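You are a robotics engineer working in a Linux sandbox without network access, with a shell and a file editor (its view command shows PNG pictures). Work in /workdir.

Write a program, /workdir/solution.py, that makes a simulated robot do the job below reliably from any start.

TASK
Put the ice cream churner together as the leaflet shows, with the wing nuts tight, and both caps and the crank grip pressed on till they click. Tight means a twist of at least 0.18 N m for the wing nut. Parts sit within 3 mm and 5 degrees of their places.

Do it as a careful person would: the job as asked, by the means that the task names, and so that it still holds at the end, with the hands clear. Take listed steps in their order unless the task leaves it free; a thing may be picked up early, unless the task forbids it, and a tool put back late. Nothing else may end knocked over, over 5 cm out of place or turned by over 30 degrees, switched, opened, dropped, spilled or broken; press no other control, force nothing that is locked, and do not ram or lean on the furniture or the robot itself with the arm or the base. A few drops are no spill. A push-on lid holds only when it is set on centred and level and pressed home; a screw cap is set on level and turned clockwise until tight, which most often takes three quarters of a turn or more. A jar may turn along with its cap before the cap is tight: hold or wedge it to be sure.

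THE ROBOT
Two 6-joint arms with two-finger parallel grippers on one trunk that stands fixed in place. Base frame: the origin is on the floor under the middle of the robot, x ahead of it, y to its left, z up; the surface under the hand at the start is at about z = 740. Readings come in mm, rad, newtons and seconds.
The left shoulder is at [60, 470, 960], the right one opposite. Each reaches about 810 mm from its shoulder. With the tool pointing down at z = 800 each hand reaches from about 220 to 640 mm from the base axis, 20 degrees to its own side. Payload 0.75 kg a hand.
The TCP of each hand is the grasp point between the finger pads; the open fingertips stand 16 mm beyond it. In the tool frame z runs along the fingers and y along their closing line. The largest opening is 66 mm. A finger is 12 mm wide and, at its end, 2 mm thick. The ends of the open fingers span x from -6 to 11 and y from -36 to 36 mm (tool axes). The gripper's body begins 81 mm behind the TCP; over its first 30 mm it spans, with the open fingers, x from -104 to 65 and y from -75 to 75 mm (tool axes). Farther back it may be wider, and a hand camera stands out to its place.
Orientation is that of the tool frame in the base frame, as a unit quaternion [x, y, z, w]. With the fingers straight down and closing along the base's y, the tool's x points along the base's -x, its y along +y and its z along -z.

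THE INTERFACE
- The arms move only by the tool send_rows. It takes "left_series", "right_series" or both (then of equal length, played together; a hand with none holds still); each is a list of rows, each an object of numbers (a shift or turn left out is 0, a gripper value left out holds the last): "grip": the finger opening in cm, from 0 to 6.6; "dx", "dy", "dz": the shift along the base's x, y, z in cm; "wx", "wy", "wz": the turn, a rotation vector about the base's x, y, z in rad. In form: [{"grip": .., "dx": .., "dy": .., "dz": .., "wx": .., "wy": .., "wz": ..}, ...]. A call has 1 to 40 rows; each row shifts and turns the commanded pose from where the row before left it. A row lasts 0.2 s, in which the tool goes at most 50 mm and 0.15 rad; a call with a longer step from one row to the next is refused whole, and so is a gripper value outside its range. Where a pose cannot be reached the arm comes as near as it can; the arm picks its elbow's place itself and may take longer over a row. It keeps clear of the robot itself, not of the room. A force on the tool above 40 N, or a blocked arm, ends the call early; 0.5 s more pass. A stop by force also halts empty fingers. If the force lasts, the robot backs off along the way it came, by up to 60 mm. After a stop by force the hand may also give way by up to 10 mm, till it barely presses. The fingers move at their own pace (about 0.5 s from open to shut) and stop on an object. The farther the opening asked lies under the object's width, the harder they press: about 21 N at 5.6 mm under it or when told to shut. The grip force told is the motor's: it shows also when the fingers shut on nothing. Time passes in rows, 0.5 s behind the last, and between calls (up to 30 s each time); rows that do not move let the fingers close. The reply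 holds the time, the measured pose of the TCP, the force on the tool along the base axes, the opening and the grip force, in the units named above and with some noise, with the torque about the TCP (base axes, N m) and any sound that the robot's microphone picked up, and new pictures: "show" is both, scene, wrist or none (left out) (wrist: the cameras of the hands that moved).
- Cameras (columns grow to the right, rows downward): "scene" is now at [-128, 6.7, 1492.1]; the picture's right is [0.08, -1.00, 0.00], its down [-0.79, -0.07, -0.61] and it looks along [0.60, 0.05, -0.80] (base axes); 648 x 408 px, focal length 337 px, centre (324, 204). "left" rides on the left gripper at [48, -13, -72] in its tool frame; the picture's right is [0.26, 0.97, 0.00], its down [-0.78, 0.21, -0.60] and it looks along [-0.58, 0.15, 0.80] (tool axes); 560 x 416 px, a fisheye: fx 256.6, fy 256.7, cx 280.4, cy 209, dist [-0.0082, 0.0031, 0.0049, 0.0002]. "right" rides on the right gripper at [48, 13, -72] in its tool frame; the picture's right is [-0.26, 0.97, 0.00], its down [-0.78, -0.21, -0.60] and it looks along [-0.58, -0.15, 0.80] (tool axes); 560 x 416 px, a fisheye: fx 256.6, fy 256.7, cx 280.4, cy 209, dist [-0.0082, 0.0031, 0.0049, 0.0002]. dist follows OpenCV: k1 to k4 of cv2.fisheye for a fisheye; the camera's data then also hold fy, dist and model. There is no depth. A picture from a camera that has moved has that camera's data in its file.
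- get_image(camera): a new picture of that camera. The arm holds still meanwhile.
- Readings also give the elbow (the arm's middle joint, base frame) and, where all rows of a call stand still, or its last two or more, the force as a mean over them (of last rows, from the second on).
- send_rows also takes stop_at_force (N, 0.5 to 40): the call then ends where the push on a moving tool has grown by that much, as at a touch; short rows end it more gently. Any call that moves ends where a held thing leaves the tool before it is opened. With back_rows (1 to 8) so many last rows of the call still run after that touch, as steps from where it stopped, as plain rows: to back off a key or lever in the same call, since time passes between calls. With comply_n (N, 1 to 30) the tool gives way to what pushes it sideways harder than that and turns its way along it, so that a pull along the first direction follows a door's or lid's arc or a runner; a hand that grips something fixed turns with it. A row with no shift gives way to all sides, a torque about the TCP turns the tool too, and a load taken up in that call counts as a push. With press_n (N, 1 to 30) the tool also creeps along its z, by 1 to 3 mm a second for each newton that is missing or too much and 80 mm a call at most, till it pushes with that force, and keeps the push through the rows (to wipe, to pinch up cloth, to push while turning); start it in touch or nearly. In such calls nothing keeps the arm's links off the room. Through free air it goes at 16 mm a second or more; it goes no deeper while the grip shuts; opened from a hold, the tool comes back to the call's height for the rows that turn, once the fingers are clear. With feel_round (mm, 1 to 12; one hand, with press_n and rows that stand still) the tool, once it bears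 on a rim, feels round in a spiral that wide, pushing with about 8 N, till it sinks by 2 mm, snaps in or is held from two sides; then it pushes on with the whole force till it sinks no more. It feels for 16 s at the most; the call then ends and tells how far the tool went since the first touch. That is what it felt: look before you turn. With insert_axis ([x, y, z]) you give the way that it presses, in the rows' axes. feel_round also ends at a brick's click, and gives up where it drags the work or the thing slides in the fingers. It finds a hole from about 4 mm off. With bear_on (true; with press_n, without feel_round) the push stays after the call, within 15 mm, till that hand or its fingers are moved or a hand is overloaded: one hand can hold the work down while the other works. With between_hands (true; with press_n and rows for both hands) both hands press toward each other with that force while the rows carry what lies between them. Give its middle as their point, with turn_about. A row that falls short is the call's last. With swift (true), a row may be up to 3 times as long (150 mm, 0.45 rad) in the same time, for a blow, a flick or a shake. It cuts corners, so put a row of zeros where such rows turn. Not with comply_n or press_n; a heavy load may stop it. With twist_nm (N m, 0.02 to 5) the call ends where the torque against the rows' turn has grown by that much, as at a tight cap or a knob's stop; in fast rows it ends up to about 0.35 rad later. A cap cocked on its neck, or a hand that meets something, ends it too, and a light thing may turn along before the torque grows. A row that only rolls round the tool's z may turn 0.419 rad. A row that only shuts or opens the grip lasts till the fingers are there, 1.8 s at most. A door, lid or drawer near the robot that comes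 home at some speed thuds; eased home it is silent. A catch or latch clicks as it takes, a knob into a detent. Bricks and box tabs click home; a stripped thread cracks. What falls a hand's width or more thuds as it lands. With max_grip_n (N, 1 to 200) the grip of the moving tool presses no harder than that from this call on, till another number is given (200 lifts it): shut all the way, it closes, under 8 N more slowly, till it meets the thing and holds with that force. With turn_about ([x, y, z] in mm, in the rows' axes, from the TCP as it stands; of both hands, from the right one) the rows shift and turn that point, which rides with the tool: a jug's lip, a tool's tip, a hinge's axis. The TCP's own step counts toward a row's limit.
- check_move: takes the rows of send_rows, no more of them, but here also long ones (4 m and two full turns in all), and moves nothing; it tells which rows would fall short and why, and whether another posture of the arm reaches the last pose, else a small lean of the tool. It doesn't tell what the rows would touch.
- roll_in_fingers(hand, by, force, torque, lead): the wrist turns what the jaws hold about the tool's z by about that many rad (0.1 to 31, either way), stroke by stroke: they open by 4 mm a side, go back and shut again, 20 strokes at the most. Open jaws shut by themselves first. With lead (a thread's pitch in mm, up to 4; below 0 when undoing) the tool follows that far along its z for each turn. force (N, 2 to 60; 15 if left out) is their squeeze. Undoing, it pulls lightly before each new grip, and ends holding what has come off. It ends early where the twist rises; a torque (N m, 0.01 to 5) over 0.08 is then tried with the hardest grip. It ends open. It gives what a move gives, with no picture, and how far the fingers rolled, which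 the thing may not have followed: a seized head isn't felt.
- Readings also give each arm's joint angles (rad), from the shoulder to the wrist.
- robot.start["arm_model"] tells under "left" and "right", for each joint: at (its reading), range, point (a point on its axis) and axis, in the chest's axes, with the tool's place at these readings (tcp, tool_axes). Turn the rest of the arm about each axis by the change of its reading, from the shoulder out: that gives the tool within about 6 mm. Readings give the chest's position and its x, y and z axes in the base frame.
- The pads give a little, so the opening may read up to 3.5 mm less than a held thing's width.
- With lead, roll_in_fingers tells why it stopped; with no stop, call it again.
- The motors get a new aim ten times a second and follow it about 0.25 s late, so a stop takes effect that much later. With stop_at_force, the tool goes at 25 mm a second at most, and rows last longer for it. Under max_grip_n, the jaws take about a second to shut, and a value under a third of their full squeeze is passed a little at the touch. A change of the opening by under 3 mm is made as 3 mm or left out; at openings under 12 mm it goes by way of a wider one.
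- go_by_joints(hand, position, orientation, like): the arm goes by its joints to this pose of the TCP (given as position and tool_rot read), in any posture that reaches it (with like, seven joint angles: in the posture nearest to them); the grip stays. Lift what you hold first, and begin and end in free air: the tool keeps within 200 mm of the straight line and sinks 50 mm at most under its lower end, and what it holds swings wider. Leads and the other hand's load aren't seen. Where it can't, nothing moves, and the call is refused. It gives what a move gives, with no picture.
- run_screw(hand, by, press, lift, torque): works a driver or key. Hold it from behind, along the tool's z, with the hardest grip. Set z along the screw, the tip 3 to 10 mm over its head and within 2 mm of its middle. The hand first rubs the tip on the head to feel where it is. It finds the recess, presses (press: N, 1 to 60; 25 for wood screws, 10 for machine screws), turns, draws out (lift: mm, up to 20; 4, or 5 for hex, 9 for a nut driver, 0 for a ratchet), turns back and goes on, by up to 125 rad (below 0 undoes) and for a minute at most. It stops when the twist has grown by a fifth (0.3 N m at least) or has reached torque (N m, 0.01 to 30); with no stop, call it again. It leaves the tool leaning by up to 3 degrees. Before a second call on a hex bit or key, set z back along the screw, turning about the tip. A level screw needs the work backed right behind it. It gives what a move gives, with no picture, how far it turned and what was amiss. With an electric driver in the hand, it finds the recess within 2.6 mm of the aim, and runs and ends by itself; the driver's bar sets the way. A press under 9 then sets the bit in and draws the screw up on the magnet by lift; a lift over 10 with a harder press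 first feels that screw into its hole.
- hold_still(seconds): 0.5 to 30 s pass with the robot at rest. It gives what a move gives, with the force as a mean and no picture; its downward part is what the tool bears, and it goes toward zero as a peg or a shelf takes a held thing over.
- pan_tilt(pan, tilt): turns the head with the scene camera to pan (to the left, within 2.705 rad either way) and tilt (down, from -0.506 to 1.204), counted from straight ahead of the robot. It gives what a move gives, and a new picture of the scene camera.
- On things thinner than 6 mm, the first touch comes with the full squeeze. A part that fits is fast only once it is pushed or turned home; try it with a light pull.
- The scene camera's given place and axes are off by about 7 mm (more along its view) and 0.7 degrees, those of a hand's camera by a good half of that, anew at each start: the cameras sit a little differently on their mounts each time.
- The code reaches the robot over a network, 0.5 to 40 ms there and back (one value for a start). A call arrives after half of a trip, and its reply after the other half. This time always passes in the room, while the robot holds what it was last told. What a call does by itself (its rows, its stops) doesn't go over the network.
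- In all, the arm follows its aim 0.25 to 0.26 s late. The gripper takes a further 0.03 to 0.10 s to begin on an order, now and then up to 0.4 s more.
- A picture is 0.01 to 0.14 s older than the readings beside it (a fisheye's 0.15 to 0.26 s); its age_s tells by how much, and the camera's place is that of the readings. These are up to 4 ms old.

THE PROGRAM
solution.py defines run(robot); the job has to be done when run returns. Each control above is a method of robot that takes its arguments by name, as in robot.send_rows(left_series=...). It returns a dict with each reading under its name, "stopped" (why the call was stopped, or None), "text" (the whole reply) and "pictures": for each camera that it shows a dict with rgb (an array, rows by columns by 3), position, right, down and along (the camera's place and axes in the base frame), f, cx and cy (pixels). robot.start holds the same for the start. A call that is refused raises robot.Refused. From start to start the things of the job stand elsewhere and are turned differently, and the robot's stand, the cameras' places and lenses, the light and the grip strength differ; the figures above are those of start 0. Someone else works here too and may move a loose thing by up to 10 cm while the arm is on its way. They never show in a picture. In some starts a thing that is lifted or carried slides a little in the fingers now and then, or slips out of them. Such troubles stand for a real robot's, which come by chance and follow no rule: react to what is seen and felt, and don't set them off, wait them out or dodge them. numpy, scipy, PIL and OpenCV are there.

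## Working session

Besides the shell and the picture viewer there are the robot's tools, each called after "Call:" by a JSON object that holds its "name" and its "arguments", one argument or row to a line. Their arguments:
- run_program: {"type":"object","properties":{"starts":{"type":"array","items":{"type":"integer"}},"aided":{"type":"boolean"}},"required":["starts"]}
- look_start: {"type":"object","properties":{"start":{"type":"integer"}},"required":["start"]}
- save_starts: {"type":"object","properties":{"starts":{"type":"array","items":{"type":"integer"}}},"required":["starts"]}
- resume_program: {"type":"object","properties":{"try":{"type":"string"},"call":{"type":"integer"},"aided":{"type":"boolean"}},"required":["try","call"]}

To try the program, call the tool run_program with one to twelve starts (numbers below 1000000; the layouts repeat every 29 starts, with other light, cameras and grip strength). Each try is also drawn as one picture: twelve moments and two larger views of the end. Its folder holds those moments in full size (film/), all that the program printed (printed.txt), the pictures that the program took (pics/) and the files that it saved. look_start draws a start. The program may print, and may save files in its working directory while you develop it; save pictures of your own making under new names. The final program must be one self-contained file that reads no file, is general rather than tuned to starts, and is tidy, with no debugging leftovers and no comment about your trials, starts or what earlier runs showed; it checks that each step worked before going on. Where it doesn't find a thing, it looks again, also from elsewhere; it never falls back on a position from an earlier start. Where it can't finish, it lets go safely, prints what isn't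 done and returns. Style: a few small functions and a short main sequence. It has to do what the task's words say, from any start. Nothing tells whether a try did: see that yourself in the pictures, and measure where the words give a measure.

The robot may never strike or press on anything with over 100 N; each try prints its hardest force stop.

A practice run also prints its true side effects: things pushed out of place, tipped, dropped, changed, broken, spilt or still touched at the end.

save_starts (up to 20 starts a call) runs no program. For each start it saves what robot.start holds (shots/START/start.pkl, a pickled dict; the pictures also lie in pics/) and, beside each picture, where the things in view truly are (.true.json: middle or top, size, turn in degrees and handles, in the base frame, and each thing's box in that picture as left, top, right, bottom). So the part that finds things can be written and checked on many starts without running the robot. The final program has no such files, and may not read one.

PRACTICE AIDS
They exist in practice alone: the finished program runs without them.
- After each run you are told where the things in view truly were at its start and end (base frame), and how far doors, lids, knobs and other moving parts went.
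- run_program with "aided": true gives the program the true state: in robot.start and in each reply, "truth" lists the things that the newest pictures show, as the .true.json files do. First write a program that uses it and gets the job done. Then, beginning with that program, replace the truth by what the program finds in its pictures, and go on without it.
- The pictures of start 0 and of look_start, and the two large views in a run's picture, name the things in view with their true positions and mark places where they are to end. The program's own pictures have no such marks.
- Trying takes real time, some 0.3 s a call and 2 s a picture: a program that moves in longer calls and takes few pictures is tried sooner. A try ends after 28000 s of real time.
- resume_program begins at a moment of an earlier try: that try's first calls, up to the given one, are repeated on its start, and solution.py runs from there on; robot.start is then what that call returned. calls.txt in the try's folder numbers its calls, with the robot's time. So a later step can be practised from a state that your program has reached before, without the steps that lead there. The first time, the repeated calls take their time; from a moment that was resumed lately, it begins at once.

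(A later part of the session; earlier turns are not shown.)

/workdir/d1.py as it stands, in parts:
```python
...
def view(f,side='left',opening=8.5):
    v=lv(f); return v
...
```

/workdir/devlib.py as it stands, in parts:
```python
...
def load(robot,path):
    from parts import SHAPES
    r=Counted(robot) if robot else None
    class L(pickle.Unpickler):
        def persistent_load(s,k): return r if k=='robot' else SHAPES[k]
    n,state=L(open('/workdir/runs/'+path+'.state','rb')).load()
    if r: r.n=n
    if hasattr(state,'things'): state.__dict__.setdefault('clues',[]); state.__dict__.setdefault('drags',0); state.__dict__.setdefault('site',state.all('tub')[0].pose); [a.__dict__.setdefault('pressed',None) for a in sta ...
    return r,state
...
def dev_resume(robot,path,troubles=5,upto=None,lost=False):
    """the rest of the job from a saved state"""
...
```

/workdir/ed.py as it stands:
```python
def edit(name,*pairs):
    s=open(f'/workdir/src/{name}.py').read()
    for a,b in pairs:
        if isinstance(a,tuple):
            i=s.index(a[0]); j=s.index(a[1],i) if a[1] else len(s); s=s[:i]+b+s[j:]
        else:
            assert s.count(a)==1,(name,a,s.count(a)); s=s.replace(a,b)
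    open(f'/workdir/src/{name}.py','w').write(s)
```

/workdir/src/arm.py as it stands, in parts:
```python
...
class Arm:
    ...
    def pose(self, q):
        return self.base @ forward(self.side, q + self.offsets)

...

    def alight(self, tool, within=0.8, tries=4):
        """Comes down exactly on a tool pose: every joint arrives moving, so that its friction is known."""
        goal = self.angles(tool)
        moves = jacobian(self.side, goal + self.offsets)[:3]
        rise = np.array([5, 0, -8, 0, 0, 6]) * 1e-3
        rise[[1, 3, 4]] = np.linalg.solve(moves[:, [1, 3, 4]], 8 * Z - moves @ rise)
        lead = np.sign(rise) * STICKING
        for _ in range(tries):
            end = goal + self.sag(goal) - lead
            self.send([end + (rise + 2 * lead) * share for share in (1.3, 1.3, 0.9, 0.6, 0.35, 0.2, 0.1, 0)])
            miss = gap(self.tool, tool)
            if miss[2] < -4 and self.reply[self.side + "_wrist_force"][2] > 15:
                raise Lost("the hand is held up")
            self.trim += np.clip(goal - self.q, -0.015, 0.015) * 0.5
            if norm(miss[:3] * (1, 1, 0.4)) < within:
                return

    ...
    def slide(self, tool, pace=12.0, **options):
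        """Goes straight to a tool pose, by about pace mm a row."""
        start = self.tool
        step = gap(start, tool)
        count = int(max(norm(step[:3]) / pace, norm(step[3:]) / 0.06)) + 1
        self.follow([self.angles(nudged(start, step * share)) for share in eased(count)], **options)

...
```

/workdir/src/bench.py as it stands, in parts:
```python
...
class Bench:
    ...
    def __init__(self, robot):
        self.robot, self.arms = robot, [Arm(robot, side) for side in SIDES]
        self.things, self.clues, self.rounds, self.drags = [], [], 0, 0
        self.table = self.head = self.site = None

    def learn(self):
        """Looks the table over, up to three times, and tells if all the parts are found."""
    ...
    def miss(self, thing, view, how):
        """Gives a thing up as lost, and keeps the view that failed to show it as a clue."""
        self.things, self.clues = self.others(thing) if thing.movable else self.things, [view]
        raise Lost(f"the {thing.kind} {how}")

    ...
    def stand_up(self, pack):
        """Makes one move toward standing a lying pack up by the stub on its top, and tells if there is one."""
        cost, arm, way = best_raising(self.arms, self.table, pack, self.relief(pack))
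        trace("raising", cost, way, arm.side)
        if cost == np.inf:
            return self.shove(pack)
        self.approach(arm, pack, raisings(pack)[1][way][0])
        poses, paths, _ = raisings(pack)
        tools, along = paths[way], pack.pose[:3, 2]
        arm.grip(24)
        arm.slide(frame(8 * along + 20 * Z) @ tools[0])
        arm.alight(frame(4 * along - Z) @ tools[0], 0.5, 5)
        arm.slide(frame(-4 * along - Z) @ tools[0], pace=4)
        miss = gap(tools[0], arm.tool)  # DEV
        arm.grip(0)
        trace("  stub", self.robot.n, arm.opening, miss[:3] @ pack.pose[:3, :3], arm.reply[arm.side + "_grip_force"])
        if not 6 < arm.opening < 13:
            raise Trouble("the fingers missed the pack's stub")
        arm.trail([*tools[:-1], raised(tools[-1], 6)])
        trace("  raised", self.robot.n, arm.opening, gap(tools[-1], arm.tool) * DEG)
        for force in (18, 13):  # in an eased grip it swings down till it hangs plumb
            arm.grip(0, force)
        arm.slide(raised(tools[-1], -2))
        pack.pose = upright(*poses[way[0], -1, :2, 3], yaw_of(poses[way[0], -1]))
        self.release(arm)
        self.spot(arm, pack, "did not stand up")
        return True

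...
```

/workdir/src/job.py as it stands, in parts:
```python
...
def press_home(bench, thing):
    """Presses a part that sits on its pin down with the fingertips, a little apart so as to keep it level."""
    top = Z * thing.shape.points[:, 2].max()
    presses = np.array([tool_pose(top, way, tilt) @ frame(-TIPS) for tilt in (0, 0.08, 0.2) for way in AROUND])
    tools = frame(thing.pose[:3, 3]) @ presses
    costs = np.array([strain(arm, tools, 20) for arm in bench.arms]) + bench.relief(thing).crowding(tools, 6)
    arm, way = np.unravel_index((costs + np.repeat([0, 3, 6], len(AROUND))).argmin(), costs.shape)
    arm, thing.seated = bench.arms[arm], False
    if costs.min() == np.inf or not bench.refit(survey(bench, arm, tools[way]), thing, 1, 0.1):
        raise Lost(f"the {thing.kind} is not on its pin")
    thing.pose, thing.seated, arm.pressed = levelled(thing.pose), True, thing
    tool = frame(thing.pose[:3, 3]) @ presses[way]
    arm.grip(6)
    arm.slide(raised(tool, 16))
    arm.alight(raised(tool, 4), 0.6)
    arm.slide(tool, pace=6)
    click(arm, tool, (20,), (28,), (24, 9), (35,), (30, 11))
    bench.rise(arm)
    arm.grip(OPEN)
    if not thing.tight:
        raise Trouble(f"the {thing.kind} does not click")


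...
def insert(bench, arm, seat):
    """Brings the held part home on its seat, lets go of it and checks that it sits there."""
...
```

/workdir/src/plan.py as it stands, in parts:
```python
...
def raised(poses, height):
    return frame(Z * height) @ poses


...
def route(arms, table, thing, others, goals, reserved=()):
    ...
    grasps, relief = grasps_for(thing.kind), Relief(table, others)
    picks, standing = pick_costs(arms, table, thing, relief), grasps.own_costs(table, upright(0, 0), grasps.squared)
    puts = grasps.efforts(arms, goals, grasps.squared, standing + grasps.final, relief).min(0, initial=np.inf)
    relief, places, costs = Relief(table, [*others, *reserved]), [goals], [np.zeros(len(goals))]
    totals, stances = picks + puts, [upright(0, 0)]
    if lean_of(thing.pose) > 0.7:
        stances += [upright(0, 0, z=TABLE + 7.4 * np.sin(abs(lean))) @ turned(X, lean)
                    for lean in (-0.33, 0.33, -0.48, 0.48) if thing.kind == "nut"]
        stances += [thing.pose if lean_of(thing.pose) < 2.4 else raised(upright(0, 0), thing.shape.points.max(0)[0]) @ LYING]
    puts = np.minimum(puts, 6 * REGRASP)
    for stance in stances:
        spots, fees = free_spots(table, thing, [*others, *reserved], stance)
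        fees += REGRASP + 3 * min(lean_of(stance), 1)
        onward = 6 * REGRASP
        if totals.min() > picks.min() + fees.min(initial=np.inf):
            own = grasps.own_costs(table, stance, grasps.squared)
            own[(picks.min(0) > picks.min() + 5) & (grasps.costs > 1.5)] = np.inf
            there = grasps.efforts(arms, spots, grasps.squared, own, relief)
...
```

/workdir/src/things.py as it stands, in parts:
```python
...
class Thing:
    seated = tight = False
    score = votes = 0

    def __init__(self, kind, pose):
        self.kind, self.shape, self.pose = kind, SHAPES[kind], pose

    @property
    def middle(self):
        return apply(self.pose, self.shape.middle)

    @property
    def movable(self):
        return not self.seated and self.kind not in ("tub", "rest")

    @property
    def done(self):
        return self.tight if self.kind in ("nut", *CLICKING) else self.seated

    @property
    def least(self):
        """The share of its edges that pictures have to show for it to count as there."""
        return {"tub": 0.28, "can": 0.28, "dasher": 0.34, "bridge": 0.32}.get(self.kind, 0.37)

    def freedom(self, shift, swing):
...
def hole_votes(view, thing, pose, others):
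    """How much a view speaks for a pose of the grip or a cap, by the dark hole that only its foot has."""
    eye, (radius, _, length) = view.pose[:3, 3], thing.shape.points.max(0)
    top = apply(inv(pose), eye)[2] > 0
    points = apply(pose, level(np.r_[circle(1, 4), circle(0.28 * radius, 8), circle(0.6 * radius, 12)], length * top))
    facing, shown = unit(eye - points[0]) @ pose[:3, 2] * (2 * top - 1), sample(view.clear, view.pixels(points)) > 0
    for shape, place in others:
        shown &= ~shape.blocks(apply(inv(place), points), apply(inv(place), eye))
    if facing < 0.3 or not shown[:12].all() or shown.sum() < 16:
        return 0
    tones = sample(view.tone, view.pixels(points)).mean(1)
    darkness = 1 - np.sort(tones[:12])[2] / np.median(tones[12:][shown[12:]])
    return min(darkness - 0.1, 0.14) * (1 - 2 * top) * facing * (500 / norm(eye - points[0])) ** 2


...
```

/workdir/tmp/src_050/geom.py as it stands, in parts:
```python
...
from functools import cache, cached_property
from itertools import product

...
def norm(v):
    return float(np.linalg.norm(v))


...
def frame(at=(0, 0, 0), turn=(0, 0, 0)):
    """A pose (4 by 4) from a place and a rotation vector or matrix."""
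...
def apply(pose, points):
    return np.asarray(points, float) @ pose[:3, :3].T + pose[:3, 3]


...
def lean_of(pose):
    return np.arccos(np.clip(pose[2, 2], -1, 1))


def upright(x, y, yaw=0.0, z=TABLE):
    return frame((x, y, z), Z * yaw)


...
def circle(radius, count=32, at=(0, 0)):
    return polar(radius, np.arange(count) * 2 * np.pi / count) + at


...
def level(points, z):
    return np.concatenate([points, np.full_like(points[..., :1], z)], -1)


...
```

```bash
cd /workdir && export OMP_NUM_THREADS=1 OPENBLAS_NUM_THREADS=1 && python3 - <<'EOF'
from ed import edit
edit('arm',
('''    def alight(self, tool, within=0.8, tries=4):
        """Comes down exactly on a tool pose: every joint arrives moving, so that its friction is known."""''',
'''    def alight(self, tool, within=0.8, tries=4, side=Z):
        """Comes exactly to a tool pose from one side: every joint arrives moving, so that its friction is known."""'''),
('8 * Z - moves @ rise','8 * side - moves @ rise'),
('norm(miss[:3] * (1, 1, 0.4)) < within','norm(miss[:3] - 0.6 * side * (miss[:3] @ side)) < within'))
edit('bench',
('''        arm.alight(frame(4 * along - Z) @ tools[0], 0.5, 5)
        arm.slide(frame(-4 * along - Z) @ tools[0], pace=4)
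''','''        arm.slide(frame(8 * along) @ tools[0], pace=6)
        arm.alight(frame(-3 * along - Z * next(self.depths)) @ tools[0], 0.7, 5, along)
'''),
('''        self.table = self.head = self.site = None
''','''        self.table = self.head = self.site = None
        self.depths = cycle((0.5, -0.7, 1.6))
'''))
edit('geom',('from itertools import product','from itertools import cycle, product'))
edit('plan',('''        stances += [thing.pose if lean_of(thing.pose) < 2.4 else raised(upright(0, 0), thing.shape.points.max(0)[0]) @ LYING]
''','''        stances += [thing.pose if lean_of(thing.pose) < 2.4 else upright(0, 0, z=TABLE + thing.radius) @ LYING]
'''))
edit('things',('''    @property
    def movable(self):''','''    @property
    def radius(self):
        return self.shape.points[:, 0].max()

    @property
    def length(self):
        return self.shape.points[:, 2].max()

    @property
    def movable(self):'''),
('''    eye, (radius, _, length) = view.pose[:3, 3], thing.shape.points.max(0)
    top = apply(inv(pose), eye)[2] > 0
    points = apply(pose, level(np.r_[circle(1, 4), circle(0.28 * radius, 8), circle(0.6 * radius, 12)], length * top))
''','''    eye, rings = view.pose[:3, 3], np.r_[circle(0.12, 4), circle(0.28, 8), circle(0.6, 12)] * thing.radius
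    top = apply(inv(pose), eye)[2] > 0
    points = apply(pose, level(rings, thing.length * top))
'''))
edit('job',('''    top = Z * thing.shape.points[:, 2].max()
''','''    top = Z * thing.length
'''))
s=open('devlib.py').read()
s=s.replace("state.__dict__.setdefault('clues',[]);","state.__dict__.setdefault('clues',[]); import itertools; state.__dict__.setdefault('depths',itertools.cycle((0.5,-0.7,1.6)));")
open('devlib.py','w').write(s)
EOF
python3 -c "
import itertools,pickle,sys; print(sys.version); c=itertools.cycle((1,2)); print(pickle.dumps(c))"
ls runs/052_start47/*.state | tr '\n' ' '
cat > solution.py <<'EOF'
import sys; sys.path.insert(0,'/workdir')
from devlib import *
def run(robot):
    dev_resume(robot,'052_start47/m275',8,upto='pack')
EOF
```

```text
3.13.15 (main, Aug  5 2026, 12:25:43) [GCC 15.3.0]
b'\x80\x04\x95B\x00\x00\x00\x00\x00\x00\x00\x8c\titertools\x94\x8c\x05cycle\x94\x93\x94\x8c\x08builtins\x94\x8c\x04iter\x94\x93\x94K\x01K\x02\x86\x94\x85\x94R\x94K\x00b\x85\x94R\x94]\x94\x89\x86\x94b.'
runs/052_start47/m103.state runs/052_start47/m119.state runs/052_start47/m152.state runs/052_start47/m206.state runs/052_start47/m243.state runs/052_start47/m275.state runs/052_start47/m291.state runs/052_start47/m306.state runs/052_start47/m317.state runs/052_start47/m328.state runs/052_start47/m339.state runs/052_start47/m350.state runs/052_start47/m365.state runs/052_start47/m376.state runs/052_start47/m39.state runs/052_start47/m391.state runs/052_start47/m405.state runs/052_start47/m420.state runs/052_start47/m59.state runs/052_start47/m81.state <string>:2: DeprecationWarning: Pickle, copy, and deepcopy support will be removed from itertools in Python 3.14.
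```

```bash
cd /workdir && cat solution.py && ls src && wc -l src/*.py
```

```text
import sys; sys.path.insert(0,'/workdir')
from devlib import *
def run(robot):
    dev_resume(robot,'052_start47/m275',8,upto='pack')
__pycache__
arm.py
bench.py
fit.py
geom.py
hand.py
job.py
kine.py
parts.py
plan.py
shapes.py
things.py
tune.py
view.py
   181 src/arm.py
   344 src/bench.py
   120 src/fit.py
    91 src/geom.py
    34 src/hand.py
   360 src/job.py
    57 src/kine.py
    61 src/parts.py
   337 src/plan.py
   158 src/shapes.py
   215 src/things.py
   113 src/tune.py
   109 src/view.py
  2180 total
```

```bash
cd /workdir && cat src/bench.py src/job.py
```

```text
from plan import *
from tune import *


# ---------------------------------------------------------------- handling things

LIFT = np.array([0, -1, 0, 0, 1, 0])
STEADY = {  # along and about which of its own axes a held part, seen end on, moves less than its pictures suggest
    "pack": (1, 1, 1, 1, 0.03, 1), **dict.fromkeys(("black cap", "white cap"), (0.6, 0.6, 0.1, 0.03, 0.03, 1))}
DEG = np.repeat([1, 57.3], 3)  # DEV


def trace(*words):  # DEV
    print(*[np.round(w, 2) if isinstance(w, (float, np.ndarray, np.floating)) else w for w in words], flush=True)  # DEV


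class Bench:
    """The two arms, the table and the things on it, as far as they are known."""

    def __init__(self, robot):
        self.robot, self.arms = robot, [Arm(robot, side) for side in SIDES]
        self.things, self.clues, self.rounds, self.drags = [], [], 0, 0
        self.table = self.head = self.site = None
        self.depths = cycle((0.5, -0.7, 1.6))

    def learn(self):
        """Looks the table over, up to three times, and tells if all the parts are found."""
        views = []
        for self.rounds in range(3):
            with suppress(Trouble):
                scene, more = tour(self.robot, self.arms, Arm.glide, self.rounds)
                views = views[-len(more):] + more
                self.table, self.things = understand(self.arms, scene, views)
                self.head = scene.pose
            if all(len(self.all(kind)) == KINDS[kind].count for kind in KINDS if kind != "rest"):
                return True
        return False

    def all(self, kind):
        return [thing for thing in self.things if thing.kind == kind]

    def others(self, *things):
        return [other for other in self.things if other not in things]

    @property
    def churner(self):
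        """The tub, followed by the parts that are seated in it."""
        return self.all("tub") + [thing for thing in self.things if thing.seated]

    def nearest_arm(self, thing):
        return min(self.arms, key=lambda arm: norm(shoulder(arm.side) - thing.middle))

    def relief(self, but=None):
        return Relief(self.table, self.others(but))

    def take_stock(self):
        """Looks the whole table over again, and finds anew whatever is no longer where it was."""
        self.rounds += 1
        scene, views = tour(self.robot, self.arms, self.travel, self.rounds)
        scene.pose, self.table.bare = self.head, np.maximum(self.table.bare, Table(views).bare)
        tub = find([scene] + views, self.table, "tub", [], [STANDING]) or self.all("tub")[0]
        turn = wrap(yaw_of(tub.pose) - yaw_of(self.all("tub")[0].pose), np.pi)
        hint = upright(*tub.pose[:2, 3], yaw_of(self.all("tub")[0].pose) + turn)
        if not self.track_churner(best_views(views, tub, 4), hint):
            raise Lost("the tub is not to be seen")
        loose = self.others(*self.churner)
        doubted = [thing for thing in loose if settle(views, thing, self.things, 2, 0.05) < thing.least + 0.1]
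        trace("stock", [(t.kind, float(round(t.score, 2))) for t in loose])
        kept, views, self.clues = [t for t in self.things if t not in doubted], views + self.clues, []
        self.things = find_all([scene] + views, self.table, KINDS, list(kept), fallen=True)
        for thing in self.things[len(kept):]:
            orient(best_views(views, thing, 6), thing, solids(self.things, thing))
            trace("  found", thing.kind, thing.score, thing.middle, lean_of(thing.pose))
        for thing in doubted:
            if len(self.all(thing.kind)) < KINDS[thing.kind].count and thing.score > thing.least - 0.08:
                self.things.append(thing)

    def bulk(self, arm):
        """Points all over the hand and what it holds, in the tool's frame."""
        load = apply(inv(arm.hold), arm.held.shape.points[::9]) if arm.held else np.zeros((0, 3))
        return np.r_[BODY, finger_points(arm.opening)[0], load]

    def above(self, arm, tool, least=25):
        """The pose straight above a tool pose in which the hand is clear of everything near it."""
        return raised(tool, max(least, 14 - self.relief(arm.held).room(carried(tool, self.bulk(arm)), 20)))

    def travel(self, arm, goal):
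        """Goes to a posture, as high as it takes to pass over everything, with the other arm out of the way."""
        for other in self.arms:
            if other is not arm and abs(other.q - other.home()).max() > 0.2 and abs(goal - arm.home()).max() > 0.2:
                self.travel(other, other.home())
        relief, bulk, goal = self.relief(arm.held), self.bulk(arm), np.clip(goal, LOWEST, HIGHEST)

        def room(lift):
            path = np.linspace(arm.q, goal, 30) + LIFT * lift
            return relief.room(carried(np.array([arm.pose(q) for q in path]), bulk), 20).min()

        lift = next((lift for lift in np.arange(0, 0.6, 0.04) if room(lift) > 8 + 60 * min(lift, 0.2)), 0.6)
        stops = [np.clip(q + LIFT * lift, LOWEST, HIGHEST) for q in (arm.q, goal)]
        arm.glide(*stops * bool(lift), goal)

    def hover(self, arm, tool, least=25):
        self.travel(arm, arm.angles(self.above(arm, tool, least)))

    def rise(self, arm):
        arm.slide(self.above(arm, arm.tool))

    def look(self, arm, *holds):
        """Takes a picture, measures in it how the held thing sits in the fingers, and blanks that thing out."""
        view = arm.look()
        if arm.held:
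            self.measure_hold(arm, view, [arm.hold, *holds])
            for solid in arm.held.shape.solids:
                view.cover(apply(arm.held.pose, solid.ends[:, 0]), 3)
        return view

    def measure_hold(self, arm, view, holds):
        thing, fits = arm.held, []
        near = [t for t in self.others(thing) if norm(t.middle - view.tool[:3, 3]) < 170]
        for doubt, handicap in ((thing.play, 0), (3, 0.04)):
            for pose in (view.tool @ inv(hold) for hold in holds):
                own, tool = (np.kron(np.eye(2), axes[:3, :3]) for axes in (pose, view.tool))
                spread = own * doubt @ own.T @ tool * (2, 1, 2, 0.06, 0.1, 0.06)
                fit = Fit(view, thing.shape, pose, about(apply(view.tool, PINCH) - pose[:3, 3]) @ spread, solids(near))
                fits.append((fit.score - handicap, fit))
            best = max(fits, key=lambda pair: pair[0])[1]
            if best.score > 0.55:
                break
        trace("  hold", self.robot.n, best.score, gap(view.tool @ inv(holds[0]), best.pose) * DEG, arm.opening)
        if best.score < thing.least:
            raise Lost(f"the {thing.kind} is not seen in the fingers")
        thing.pose = best.pose
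        if thing.kind == "nut" and arm.opening > 25:  # held by its tips, it may be set down as if its wings lay level
            thing.pose = best.pose @ turned(Z, wrap(yaw_of(inv(best.pose) @ view.tool @ turned(Z, np.pi / 2)), np.pi))
        before = thing.pose
        orient([view], thing)
        thing.origin, arm.hold = thing.origin @ inv(before) @ thing.pose, inv(thing.pose) @ view.tool
        if before[:3, 2] @ thing.pose[:3, 2] < 0:
            raise Trouble(f"the {thing.kind} is held the wrong way up")

    def refit(self, views, thing, shift=3.0, swing=0.08):
        """Corrects the pose of a thing by close views, and tells whether they show it."""
        spread = np.c_[thing.freedom(shift, swing), camera_spread(views[0], thing.pose, 0.6, 0.002)]
        around = solids([t for t in self.things if all(t is not arm.held for arm in self.arms)], thing)
        turns = quarters(8)[:4] if thing.kind == "nut" and lean_of(thing.pose) < 0.7 and swing > 0.15 else [STANDING]
        fit = max((Fit(views, thing.shape, thing.pose @ turn, spread, around) for turn in turns),
                  key=lambda fit: fit.score)
        trace("  see", self.robot.n, thing.kind, fit.score, gap(thing.pose, fit.pose) * DEG)
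        if fit.score > thing.least:
            thing.pose, thing.score = fit.pose, fit.score
        return fit.score > thing.least

    def track_churner(self, views, *hints):
        """Corrects the pose of the tub and of all the parts seated in it, and tells whether the views show it."""
        parts, tub = self.churner, self.churner[0]
        group = Shape(*[Placed(solid, inv(tub.pose) @ t.pose) for t in parts for solid in t.shape.solids], spacing=3)
        fits = []
        for pose, doubt in [(tub.pose, 1), (tub.pose, 3)] + [(hint, 2) for hint in hints]:
            if not any(fit.score > 0.48 for fit in fits):
                spread = np.c_[tub.freedom(4, 0.06) * doubt, camera_spread(views[0], pose, 0.3, 0.001)]
                fits.append(Fit(views, group, pose, spread))
        best = max(fits, key=lambda fit: fit.score)
        trace("  churner", best.score, gap(tub.pose, best.pose) * DEG, len(fits))
        if best.score < 0.28:
            return False
        self.shift_churner(best.pose)
        return True

    def shift_churner(self, pose):
        shift = upright(*pose[:2, 3], yaw_of(pose)) @ inv(self.churner[0].pose)
        for part in self.churner:
            part.pose = shift @ part.pose

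    def miss(self, thing, view, how):
        """Gives a thing up as lost, and keeps the view that failed to show it as a clue."""
        self.things, self.clues = self.others(thing) if thing.movable else self.things, [view]
        raise Lost(f"the {thing.kind} {how}")

    def seize(self, arm, thing, grasp):
        """Looks at a thing from close by and shuts the fingers on it."""
        grasps = grasps_for(thing.kind)
        arm.grip(OPEN)
        self.hover(arm, thing.pose @ grasps.poses[grasp], 35)
        view, expected = arm.look(), thing.pose
        if not (self.track_churner([view]) if thing.kind == "tub"
                else self.refit([view], thing) or self.refit([view], thing, 8, 0.25)):
            self.miss(thing, view, "is not where it was")
        orient([view], thing, solids(self.things, thing))
        thing.square_up()
        if norm(gap(expected, thing.pose) * np.repeat([1, 40], 3)) > 8:
            raise Trouble(f"the {thing.kind} lies otherwise than thought")
        tool, width = thing.pose @ grasps.poses[grasp], grasps.widths[grasp]
        if thing.kind == "nut" and lean_of(thing.pose) > 0.7:
            tool = raised(tool, TABLE - 0.5 - apply(tool, finger_points(width)[0])[:, 2].min())
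        opening = min(grasps.openings[grasp] + 8, OPEN)
        if self.relief().room(carried(tool, finger_points(opening)[0]), 3) < -0.5:
            opening = grasps.openings[grasp]
        arm.grip(opening)
        arm.alight(raised(tool, 24), 2, 2)
        arm.slide(raised(tool, 10))
        arm.alight(tool, 1.2)
        miss = gap(tool, arm.tool)  # DEV
        arm.grip(0)
        trace("  shut", arm.opening, grasps.widths[grasp], miss[:3], arm.reply[arm.side + "_grip_force"])
        if not max(width - 4.5, 0.5) < arm.opening < width + 4 + 20 * grasps.askew[grasp]:
            arm.grip(opening)
            raise Trouble(f"the fingers missed the {thing.kind}")
        arm.held, arm.hold = thing, inv(thing.pose) @ arm.tool
        thing.origin, thing.play = thing.pose, 1 if grasps.askew[grasp] else STEADY.get(thing.kind, 1)

    def pick(self, arm, thing, grasp):
        self.seize(arm, thing, grasp)
        self.rise(arm)
        self.look(arm, grasps_for(thing.kind).squared[grasp])

    def release(self, arm):
        if arm.held and arm.held.kind == "tub":
            self.shift_churner(arm.tool @ inv(arm.hold))
        elif arm.held:
            arm.held.pose = arm.tool @ inv(arm.hold)
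        arm.held = None
        arm.grip(arm.opening + 11)
        self.rise(arm)
        arm.grip(OPEN)

    def lay(self, arm, pose):
        thing, tool = arm.held, pose @ arm.hold
        arm.slide(raised(tool, 12))
        arm.alight(raised(tool, 1.5), 2)
        arm.slide(raised(tool, -2))
        self.release(arm)
        if lean_of(pose) < 0.7 and thing.kind != "bridge":
            thing.pose = upright(*thing.pose[:2, 3], yaw_of(thing.pose))

    def set_down(self, arm, pose):
        """Stands the held thing on the table."""
        thing = arm.held
        self.hover(arm, pose @ arm.hold)
        self.look(arm)
        self.lay(arm, pose)
        self.spot(arm, thing, "did not stay as it was set down")

    def spot(self, arm, thing, how):
        """Corrects the pose of a thing that may be well off, by a picture from where the hand is."""
        if not self.refit([view := arm.look()], thing, 4, 0.15) and not self.refit([view], thing, 12, 0.4):
            self.miss(thing, view, how)
        return view

    def approach(self, arm, thing, tool):
        """Goes above a tool pose, and makes sure from there that the thing still lies about where it was."""
        arm.grip(OPEN)
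        self.hover(arm, tool, 35)
        expected = thing.pose
        orient([self.spot(arm, thing, "is not where it was")], thing, solids(self.things, thing))
        if norm(gap(expected, thing.pose)[:3]) > 8:
            raise Trouble(f"the {thing.kind} lies otherwise than thought")

    def shove(self, pack):
        """Pushes a lying pack round with the shut fingertips, and tells if there is a way to."""
        cost, arm, way = best_shove(self.arms, self.table, pack, self.relief(pack))
        trace("shove", cost, way, arm.side)
        if cost < np.inf:
            self.approach(arm, pack, shoves(pack)[1][way][0])
            poses, paths = shoves(pack)
            arm.grip(0)
            arm.slide(paths[way][0])
            arm.trail(paths[way])
            trace("  shoved", gap(paths[way][-1], arm.tool) * DEG, arm.reply[arm.side + "_wrist_force"])
            pack.pose = poses[way[0], -1]
            arm.slide(paths[way][-2])
            self.release(arm)
            self.spot(arm, pack, "did not turn as it was pushed")
        return cost < np.inf

    def stand_up(self, pack):
        """Makes one move toward standing a lying pack up by the stub on its top, and tells if there is one."""
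        cost, arm, way = best_raising(self.arms, self.table, pack, self.relief(pack))
        trace("raising", cost, way, arm.side)
        if cost == np.inf:
            return self.shove(pack)
        self.approach(arm, pack, raisings(pack)[1][way][0])
        poses, paths, _ = raisings(pack)
        tools, along = paths[way], pack.pose[:3, 2]
        arm.grip(24)
        arm.slide(frame(8 * along + 20 * Z) @ tools[0])
        arm.slide(frame(8 * along) @ tools[0], pace=6)
        arm.alight(frame(-3 * along - Z * next(self.depths)) @ tools[0], 0.7, 5, along)
        miss = gap(tools[0], arm.tool)  # DEV
        arm.grip(0)
        trace("  stub", self.robot.n, arm.opening, miss[:3] @ pack.pose[:3, :3], arm.reply[arm.side + "_grip_force"])
        if not 6 < arm.opening < 13:
            raise Trouble("the fingers missed the pack's stub")
        arm.trail([*tools[:-1], raised(tools[-1], 6)])
        trace("  raised", self.robot.n, arm.opening, gap(tools[-1], arm.tool) * DEG)
        for force in (18, 13):  # in an eased grip it swings down till it hangs plumb
< truncated lines 296-382 >
...> 30 for middle in taken)])


def survey(bench, arm, tool):
    """Looks at the churner from both sides of a tool pose and from above it, and gives the views."""
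    tool, views = bench.above(arm, tool), []
    for side in (1, -1, 0):
        q = arm.angles(bench.above(arm, frame(tool[:3, :3] @ (-20 * abs(side), 60 * side, 0) * (1, 1, 0)) @ tool, 0))
        if leeway(q) > 0.03 or not side:
            bench.travel(arm, q)
            views.append(bench.look(arm))
    if not bench.track_churner(views):
        raise Lost("the churner is not where it was")
    return views


def sight(bench, arm, seat):
    """Looks at the seat for the held part, and gives its corrected pose."""
    kind = arm.held.kind
    local = inv(base_pose(bench, kind)) @ seat
    if not bench.refit(survey(bench, arm, seat @ arm.hold), bench.all(SEATS[kind].base)[0], 1.5, 0.02):
        raise Lost(f"the {SEATS[kind].base} is not where it was")
    return base_pose(bench, kind) @ local


def offset(arm, seat):
    """The step from a seat to where the held thing is."""
    return gap(seat, arm.tool @ inv(arm.hold))


def poise(bench, arm, seat, height):
    """Brings the held thing to rest exactly above its seat, and once more if it has slid in the fingers."""
    if abs(offset(arm, seat)[2] - height) > 16:
        arm.slide(raised(seat, height + 10) @ arm.hold)
    for _ in range(2):
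        arm.alight(raised(seat, height) @ arm.hold)
        bench.look(arm)
        trace("  over", height, offset(arm, seat) * DEG)
        if norm(offset(arm, raised(seat, height))[:3] * (1, 1, 0.5)) < 1.6:
            return


def sink(arm, seat, height):
    """Lowers the held thing by stages to a height above its seat, pushing where it sticks; tells if it got there."""
    start = offset(arm, seat)[2]
    for stage in np.linspace(start, height, int(abs(start - height) / 25) + 2)[1:]:
        arm.slide(raised(seat, stage) @ arm.hold, pace=6)
        trace("  sink", stage, offset(arm, seat) * DEG, arm.reply[arm.side + "_wrist_force"])
        if offset(arm, seat)[2] > stage + 3.5 and arm.held.kind != "pack":
            arm.press(raised(seat, offset(arm, seat)[2] - 1) @ arm.hold, 10)
            trace("  push", offset(arm, seat) * DEG)
        if offset(arm, seat)[2] > stage + 4:
            return False
    return True


def enter(bench, arm, seat, number):
    """Gets the held thing past an entry, pecking round about if it is held up there, and gives the seat as met."""
    fitting = SEATS[arm.held.kind]
    entry, aside = fitting.entries[number], fitting.asides[number]
    for i, (x, y, turn) in enumerate(PECKS):
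        met = seat @ turned(Z, turn * fitting.twist)
        tried = frame((x, y, 0)) @ met @ frame(X * aside)
        if number and arm.held.kind == "pack":
            sink(arm, tried, entry + 4)
        elif i or not number:
            poise(bench, arm, tried, entry + 4)
        if sink(arm, tried, max(entry - 9, 1)) or arm.held.tight:
            return met
    raise Trouble(f"the {arm.held.kind} does not go in")


def sink_home(bench, arm, seat):
    """Lowers the held thing onto its seat, and tells if a picture shows it there."""
    sink(arm, seat, -0.5)
    bench.look(arm)
    trace("  home", offset(arm, seat) * DEG)
    return offset(arm, seat)[2] < 3 and norm(offset(arm, seat)[:2]) < 5 and norm(offset(arm, seat)[3:5]) < 0.1


def click(arm, tool, *pushes):
    """Presses down toward a tool pose, push after push, till the part under the hand clicks."""
    for push in pushes:
        if not arm.pressed.tight:
            arm.press(raised(tool, gap(tool, arm.tool)[2] - 1), *push)
            trace("  press", push, gap(tool, arm.tool) * DEG, arm.pressed.tight)


def press_home(bench, thing):
    """Presses a part that sits on its pin down with the fingertips, a little apart so as to keep it level."""
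    top = Z * thing.length
    presses = np.array([tool_pose(top, way, tilt) @ frame(-TIPS) for tilt in (0, 0.08, 0.2) for way in AROUND])
    tools = frame(thing.pose[:3, 3]) @ presses
    costs = np.array([strain(arm, tools, 20) for arm in bench.arms]) + bench.relief(thing).crowding(tools, 6)
    arm, way = np.unravel_index((costs + np.repeat([0, 3, 6], len(AROUND))).argmin(), costs.shape)
    arm, thing.seated = bench.arms[arm], False
    if costs.min() == np.inf or not bench.refit(survey(bench, arm, tools[way]), thing, 1, 0.1):
        raise Lost(f"the {thing.kind} is not on its pin")
    thing.pose, thing.seated, arm.pressed = levelled(thing.pose), True, thing
    tool = frame(thing.pose[:3, 3]) @ presses[way]
    arm.grip(6)
    arm.slide(raised(tool, 16))
    arm.alight(raised(tool, 4), 0.6)
    arm.slide(tool, pace=6)
    click(arm, tool, (20,), (28,), (24, 9), (35,), (30, 11))
    bench.rise(arm)
    arm.grip(OPEN)
    if not thing.tight:
        raise Trouble(f"the {thing.kind} does not click")


def start_nut(bench, arm, seat):
    """Sets the held nut on its stud and turns it till it has taken the thread."""
    for peck in PECKS[[0, 0, 3]]:
        if lean_of(arm.hold @ inv(BY_THE_HUB)) > 0.1 or arm.hold[2, 3] > BY_THE_HUB[2, 3] + 4:
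            raise Trouble("the nut has slid in the fingers")
        poise(bench, arm, nudged(seat, np.r_[peck[:2], 0, 0, 0, 0]), 12)
        arm.slide(raised(seat, 3) @ arm.hold, pace=6)
        hold, axis = arm.hold, inv(arm.hold)[:3, 3]
        arm.roll(4.5, axis, twist_nm=0.3)
        bench.look(arm, *[turned(Z, -lag) @ hold for lag in (0.25, 0.5)])
        trace("  started", offset(arm, seat) * DEG, lean_of(arm.held.pose) * 57.3, arm.stopped)
        if 2 < offset(arm, seat)[2] < NUT_REST + 1.7:
            return seat @ frame(Z * (NUT_REST - 0.6), Z * yaw_of(inv(seat) @ arm.held.pose))
        arm.slide(raised(arm.tool, 3))
        arm.roll(-2.8 - arm.aim[5], axis, twist_nm=0.15)
        arm.slide(raised(arm.tool, 8))
        bench.look(arm, hold)
    raise Trouble("the nut does not take")


def hub_grasp(arm, nut):
    """The tool pose that takes a nut on its stud by the hub, clear of the bridge, with half a turn left to go."""
    pose = upright(*nut.pose[:2, 3], yaw_of(nut.pose), max(nut.pose[2, 3], TABLE + NUT_SEAT + 1))
    return pose @ turned(Z, np.pi * np.round((1.35 + arm.angles(pose @ BY_THE_HUB)[5]) / np.pi)) @ BY_THE_HUB


def spot_nut(bench, views, nut):
    """Corrects where a nut stands on its stud and how it is turned."""
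    height = nut.pose[2, 3]
    if not bench.refit(views, nut, 1.2, 0.3):
        nut.seated = False
        raise Lost("the nut is not on its stud")
    nut.pose = upright(*nut.pose[:2, 3], yaw_of(nut.pose), height)


def stroke(bench, arm, nut):
    """Looks how a nut stands on its stud, gives it up to half a turn, and tells if it is tight."""
    axis, expected = inv(BY_THE_HUB)[:3, 3], nut.middle
    arm.roll(arm.angles(hub_grasp(arm, nut))[5] - arm.aim[5], axis)
    view = arm.look()
    if not bench.track_churner([view]) or norm(nut.middle - expected) > 8:
        raise Trouble("the churner has shifted")
    spot_nut(bench, [view], nut)
    arm.grip(25)
    arm.alight(hub_grasp(arm, nut), 1.5, 3)
    arm.grip(0)
    trace("  hub", arm.opening, gap(hub_grasp(arm, nut), arm.tool) * DEG)
    if not 9 < arm.opening < 18:
        raise Trouble("the fingers missed the nut")
    start = arm.q[5]
    arm.roll(1.6 - arm.aim[5], axis, twist_nm=0.22)
    trace("  stroke", start, arm.q[5], arm.opening, arm.reply[arm.side + "_moment"][2], nut.pose[2, 3] - TABLE - NUT_SEAT)
    if arm.stopped:
        arm.roll(0.8, axis, 0.04, twist_nm=0.25)
        trace("  proof", arm.q[5], arm.reply[arm.side + "_moment"][2], arm.stopped)
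        nut.tight = bool(arm.stopped) and arm.opening > 9
    turn = arm.q[5] - start
    nut.pose = upright(*nut.pose[:2, 3], yaw_of(nut.pose) - turn, max(nut.pose[2, 3] - turn / 6.3, TABLE + NUT_SEAT))
    arm.grip(48)
    arm.slide(raised(arm.tool, 12))
    return nut.tight


def tighten(bench, nut):
    """Screws a started nut down with the nearer hand."""
    arm = bench.nearest_arm(nut)
    views, tub, bridge = survey(bench, arm, hub_grasp(arm, nut)), bench.all("tub")[0], bench.all("bridge")[0]
    nut.pose[:2, 3] = apply(tub.pose, X * POST * np.sign(apply(inv(tub.pose), nut.middle)[0]))[:2]
    bench.refit(views, bridge, 1, 0.01)
    spot_nut(bench, views, nut)
    arm.grip(48)
    bench.hover(arm, hub_grasp(arm, nut))
    arm.slide(raised(hub_grasp(arm, nut), 12))
    any(stroke(bench, arm, nut) for _ in range(18))
    bench.release(arm)
    bridge.pose = levelled(bridge.pose)
    bench.track_churner([arm.look()])


def insert(bench, arm, seat):
    """Brings the held part home on its seat, lets go of it and checks that it sits there."""
    if arm.held.kind == "nut":
        seat = seat @ turned(Z, arm.angles(seat @ arm.hold)[5] + 2.4)
    thing, seat = arm.held, sight(bench, arm, seat)
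    arm.pressed = thing if thing.kind in CLICKING else None
    if thing.kind == "large gear":
        seat = seat @ turned(Z, -wrap(yaw_of(inv(seat) @ bench.all("small gear")[0].pose), np.pi / 6) * 12 / 32)
    for number in range(len(SEATS[thing.kind].entries)):
        seat = enter(bench, arm, seat, number)
    if thing.kind == "nut":
        seat = start_nut(bench, arm, seat)
    elif thing.kind in CLICKING:
        arm.slide(seat @ arm.hold, pace=6)
        click(arm, seat @ arm.hold, (14,), (20,))
    elif not any(sink_home(bench, arm, seat) for _ in range(2)):
        raise Trouble(f"the {thing.kind} does not go home")
    thing.seated = True
    bench.release(arm)
    thing.pose, view = seat, arm.look()
    bench.track_churner([view])
    if not bench.refit([view], thing, 1.5, 0.2 if thing.kind == "nut" else 0.05) and not thing.tight:
        thing.seated = bench.refit(survey(bench, arm, arm.tool), thing, 1.5, 0.1)
    if not thing.seated:
        raise Lost(f"the {thing.kind} did not stay in its seat")


def carry(bench, things, goals, reserved=()):
    """Takes one of the things to a goal, or to a spot on the way there."""
    thing, way = min(((t, route(bench.arms, bench.table, t, bench.others(t), goals, reserved)) for t in things),
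                     key=lambda pair: pair[1].cost)
    trace("carry", bench.robot.n, thing.kind, way.arm.side, way.cost, thing.middle)
    if way.cost == np.inf and thing.kind == "pack" and lean_of(thing.pose) > 0.7 and bench.stand_up(thing):
        return
    if way.cost == np.inf:
        near = [t for t in bench.others(thing) if t.movable and norm(t.middle[:2] - thing.middle[:2]) < 160]
        if not near or not len(goals):
            raise Lost(f"there is no way to take the {thing.kind}")
        return carry(bench, near, NOWHERE, churner_at(upright(*thing.middle[:2])))
    bench.pick(way.arm, thing, way.grasp)
    place = best_place(way.arm, thing, way.arm.hold, way.arm.opening + 11, bench.relief(thing), way)
    if place is None:
        raise Trouble(f"the {thing.kind} sits askew in the fingers")
    if place < len(goals):
        insert(bench, way.arm, goals[place])
    else:
        bench.set_down(way.arm, way.places[place])


def place_tub(bench):
    """Makes one move toward having the tub where both arms reach it, and tells if it is there."""
    tub = bench.churner[0]
    if bench.site is not None and (norm(gap(bench.site, tub.pose) * np.repeat([1, POST], 3)) < 25
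                                   or any(part.kind == "bridge" for part in bench.churner)):
        return True
    site, blockers = work_site(bench.arms, bench.table, tub, bench.others(*bench.churner), 3 + bench.drags ** 2)
    trace("site", site[:2, 3], yaw_of(site), [t.kind for t in blockers])
    if blockers:
        lane = [Thing("tub", nudged(tub.pose, gap(tub.pose, site) * k / 4)) for k in range(1, 4)]
        carry(bench, blockers, NOWHERE, lane + churner_at(site))
    elif norm(gap(tub.pose, site)) < 1 or not bench.drag(tub, site):
        bench.site, bench.drags = tub.pose, 0
    return False


def search_churner(bench, kind):
    """Looks for a missing part in the seats that are free for it and on the way down to them; tells if it is there."""
    tub, finds = bench.all("tub")[0], []
    arm = bench.nearest_arm(tub)
    heading = np.arctan2(*(tub.middle - shoulder(arm.side))[1::-1])
    views = survey(bench, arm, tool_pose(tub.middle + Z * 80, heading))
    for seat in {tuple(np.round(apply(seat, SHAPES[kind].middle))): seat for seat in seats(bench, kind)}.values():
        for thing in (Thing(kind, raised(seat, height)) for height in (0, 5, *SEATS[kind].entries)):
            if bench.refit(views, thing, 3, 0.2) and thing.score > thing.least + 0.1:
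                finds.append((thing, norm(thing.middle - apply(seat, thing.shape.middle))))
    if finds:
        thing, distance = max(finds, key=lambda pair: pair[0].score)
        orient(views, thing, solids(bench.things))
        thing.seated = distance < 3 and lean_of(thing.pose) < 0.1
        bench.things.append(thing)
        trace("  fished", kind, thing.score, distance, lean_of(thing.pose), thing.seated)
    return bool(finds)


def recover(bench, kind):
    """Finds anew whatever is no longer where it was thought to be."""
    tub = bench.all("tub")[0]
    aloft = [t for t in bench.all(kind) if t.movable and norm(t.middle[:2] - tub.middle[:2]) < 120]
    bench.things = [thing for thing in bench.things if thing not in aloft]
    if not aloft or not search_churner(bench, kind):
        bench.take_stock()


def fit_parts(bench, kind):
    """Makes one move toward having all parts of a kind fitted, and tells if they are."""
    if len(bench.all(kind)) < KINDS[kind].count and not search_churner(bench, kind):
        raise Lost(f"the {kind} is not to be seen")
    left = [thing for thing in bench.all(kind) if not thing.done]
    started = [t for t in left if t.seated or kind == "nut" and t.pose[2, 3] > TABLE + NUT_SEAT - 4]
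    if started:
        started[0].seated = True
        (tighten if kind == "nut" else press_home)(bench, started[0])
    elif left:
        carry(bench, left, seats(bench, kind))
    return not left


def persist(bench, kind):
    """Makes move after move till a step of the leaflet is done, and picks up the pieces after each trouble."""
    lost = False
    for _ in range({"pack": 50, "nut": 30}.get(kind, 16)):
        try:
            if lost:
                recover(bench, kind)
            lost = False
            keep(bench)  # DEV
            if place_tub(bench) and fit_parts(bench, kind):
                return True
        except Trouble as trouble:
            print(f"Trying again: {trouble}.")
            lost = isinstance(trouble, Lost)
            bench.clear_hands()
    return False


def run(robot):
    bench, steps = Bench(robot), list(SEATS)
    if bench.learn() or bench.all("tub"):
        watch(bench)  # DEV
        while steps and persist(bench, steps[0]):
            steps.pop(0)
        bench.withdraw()
    print(f"Not done: {', '.join(steps)}." if steps else "The churner is put together.")
```

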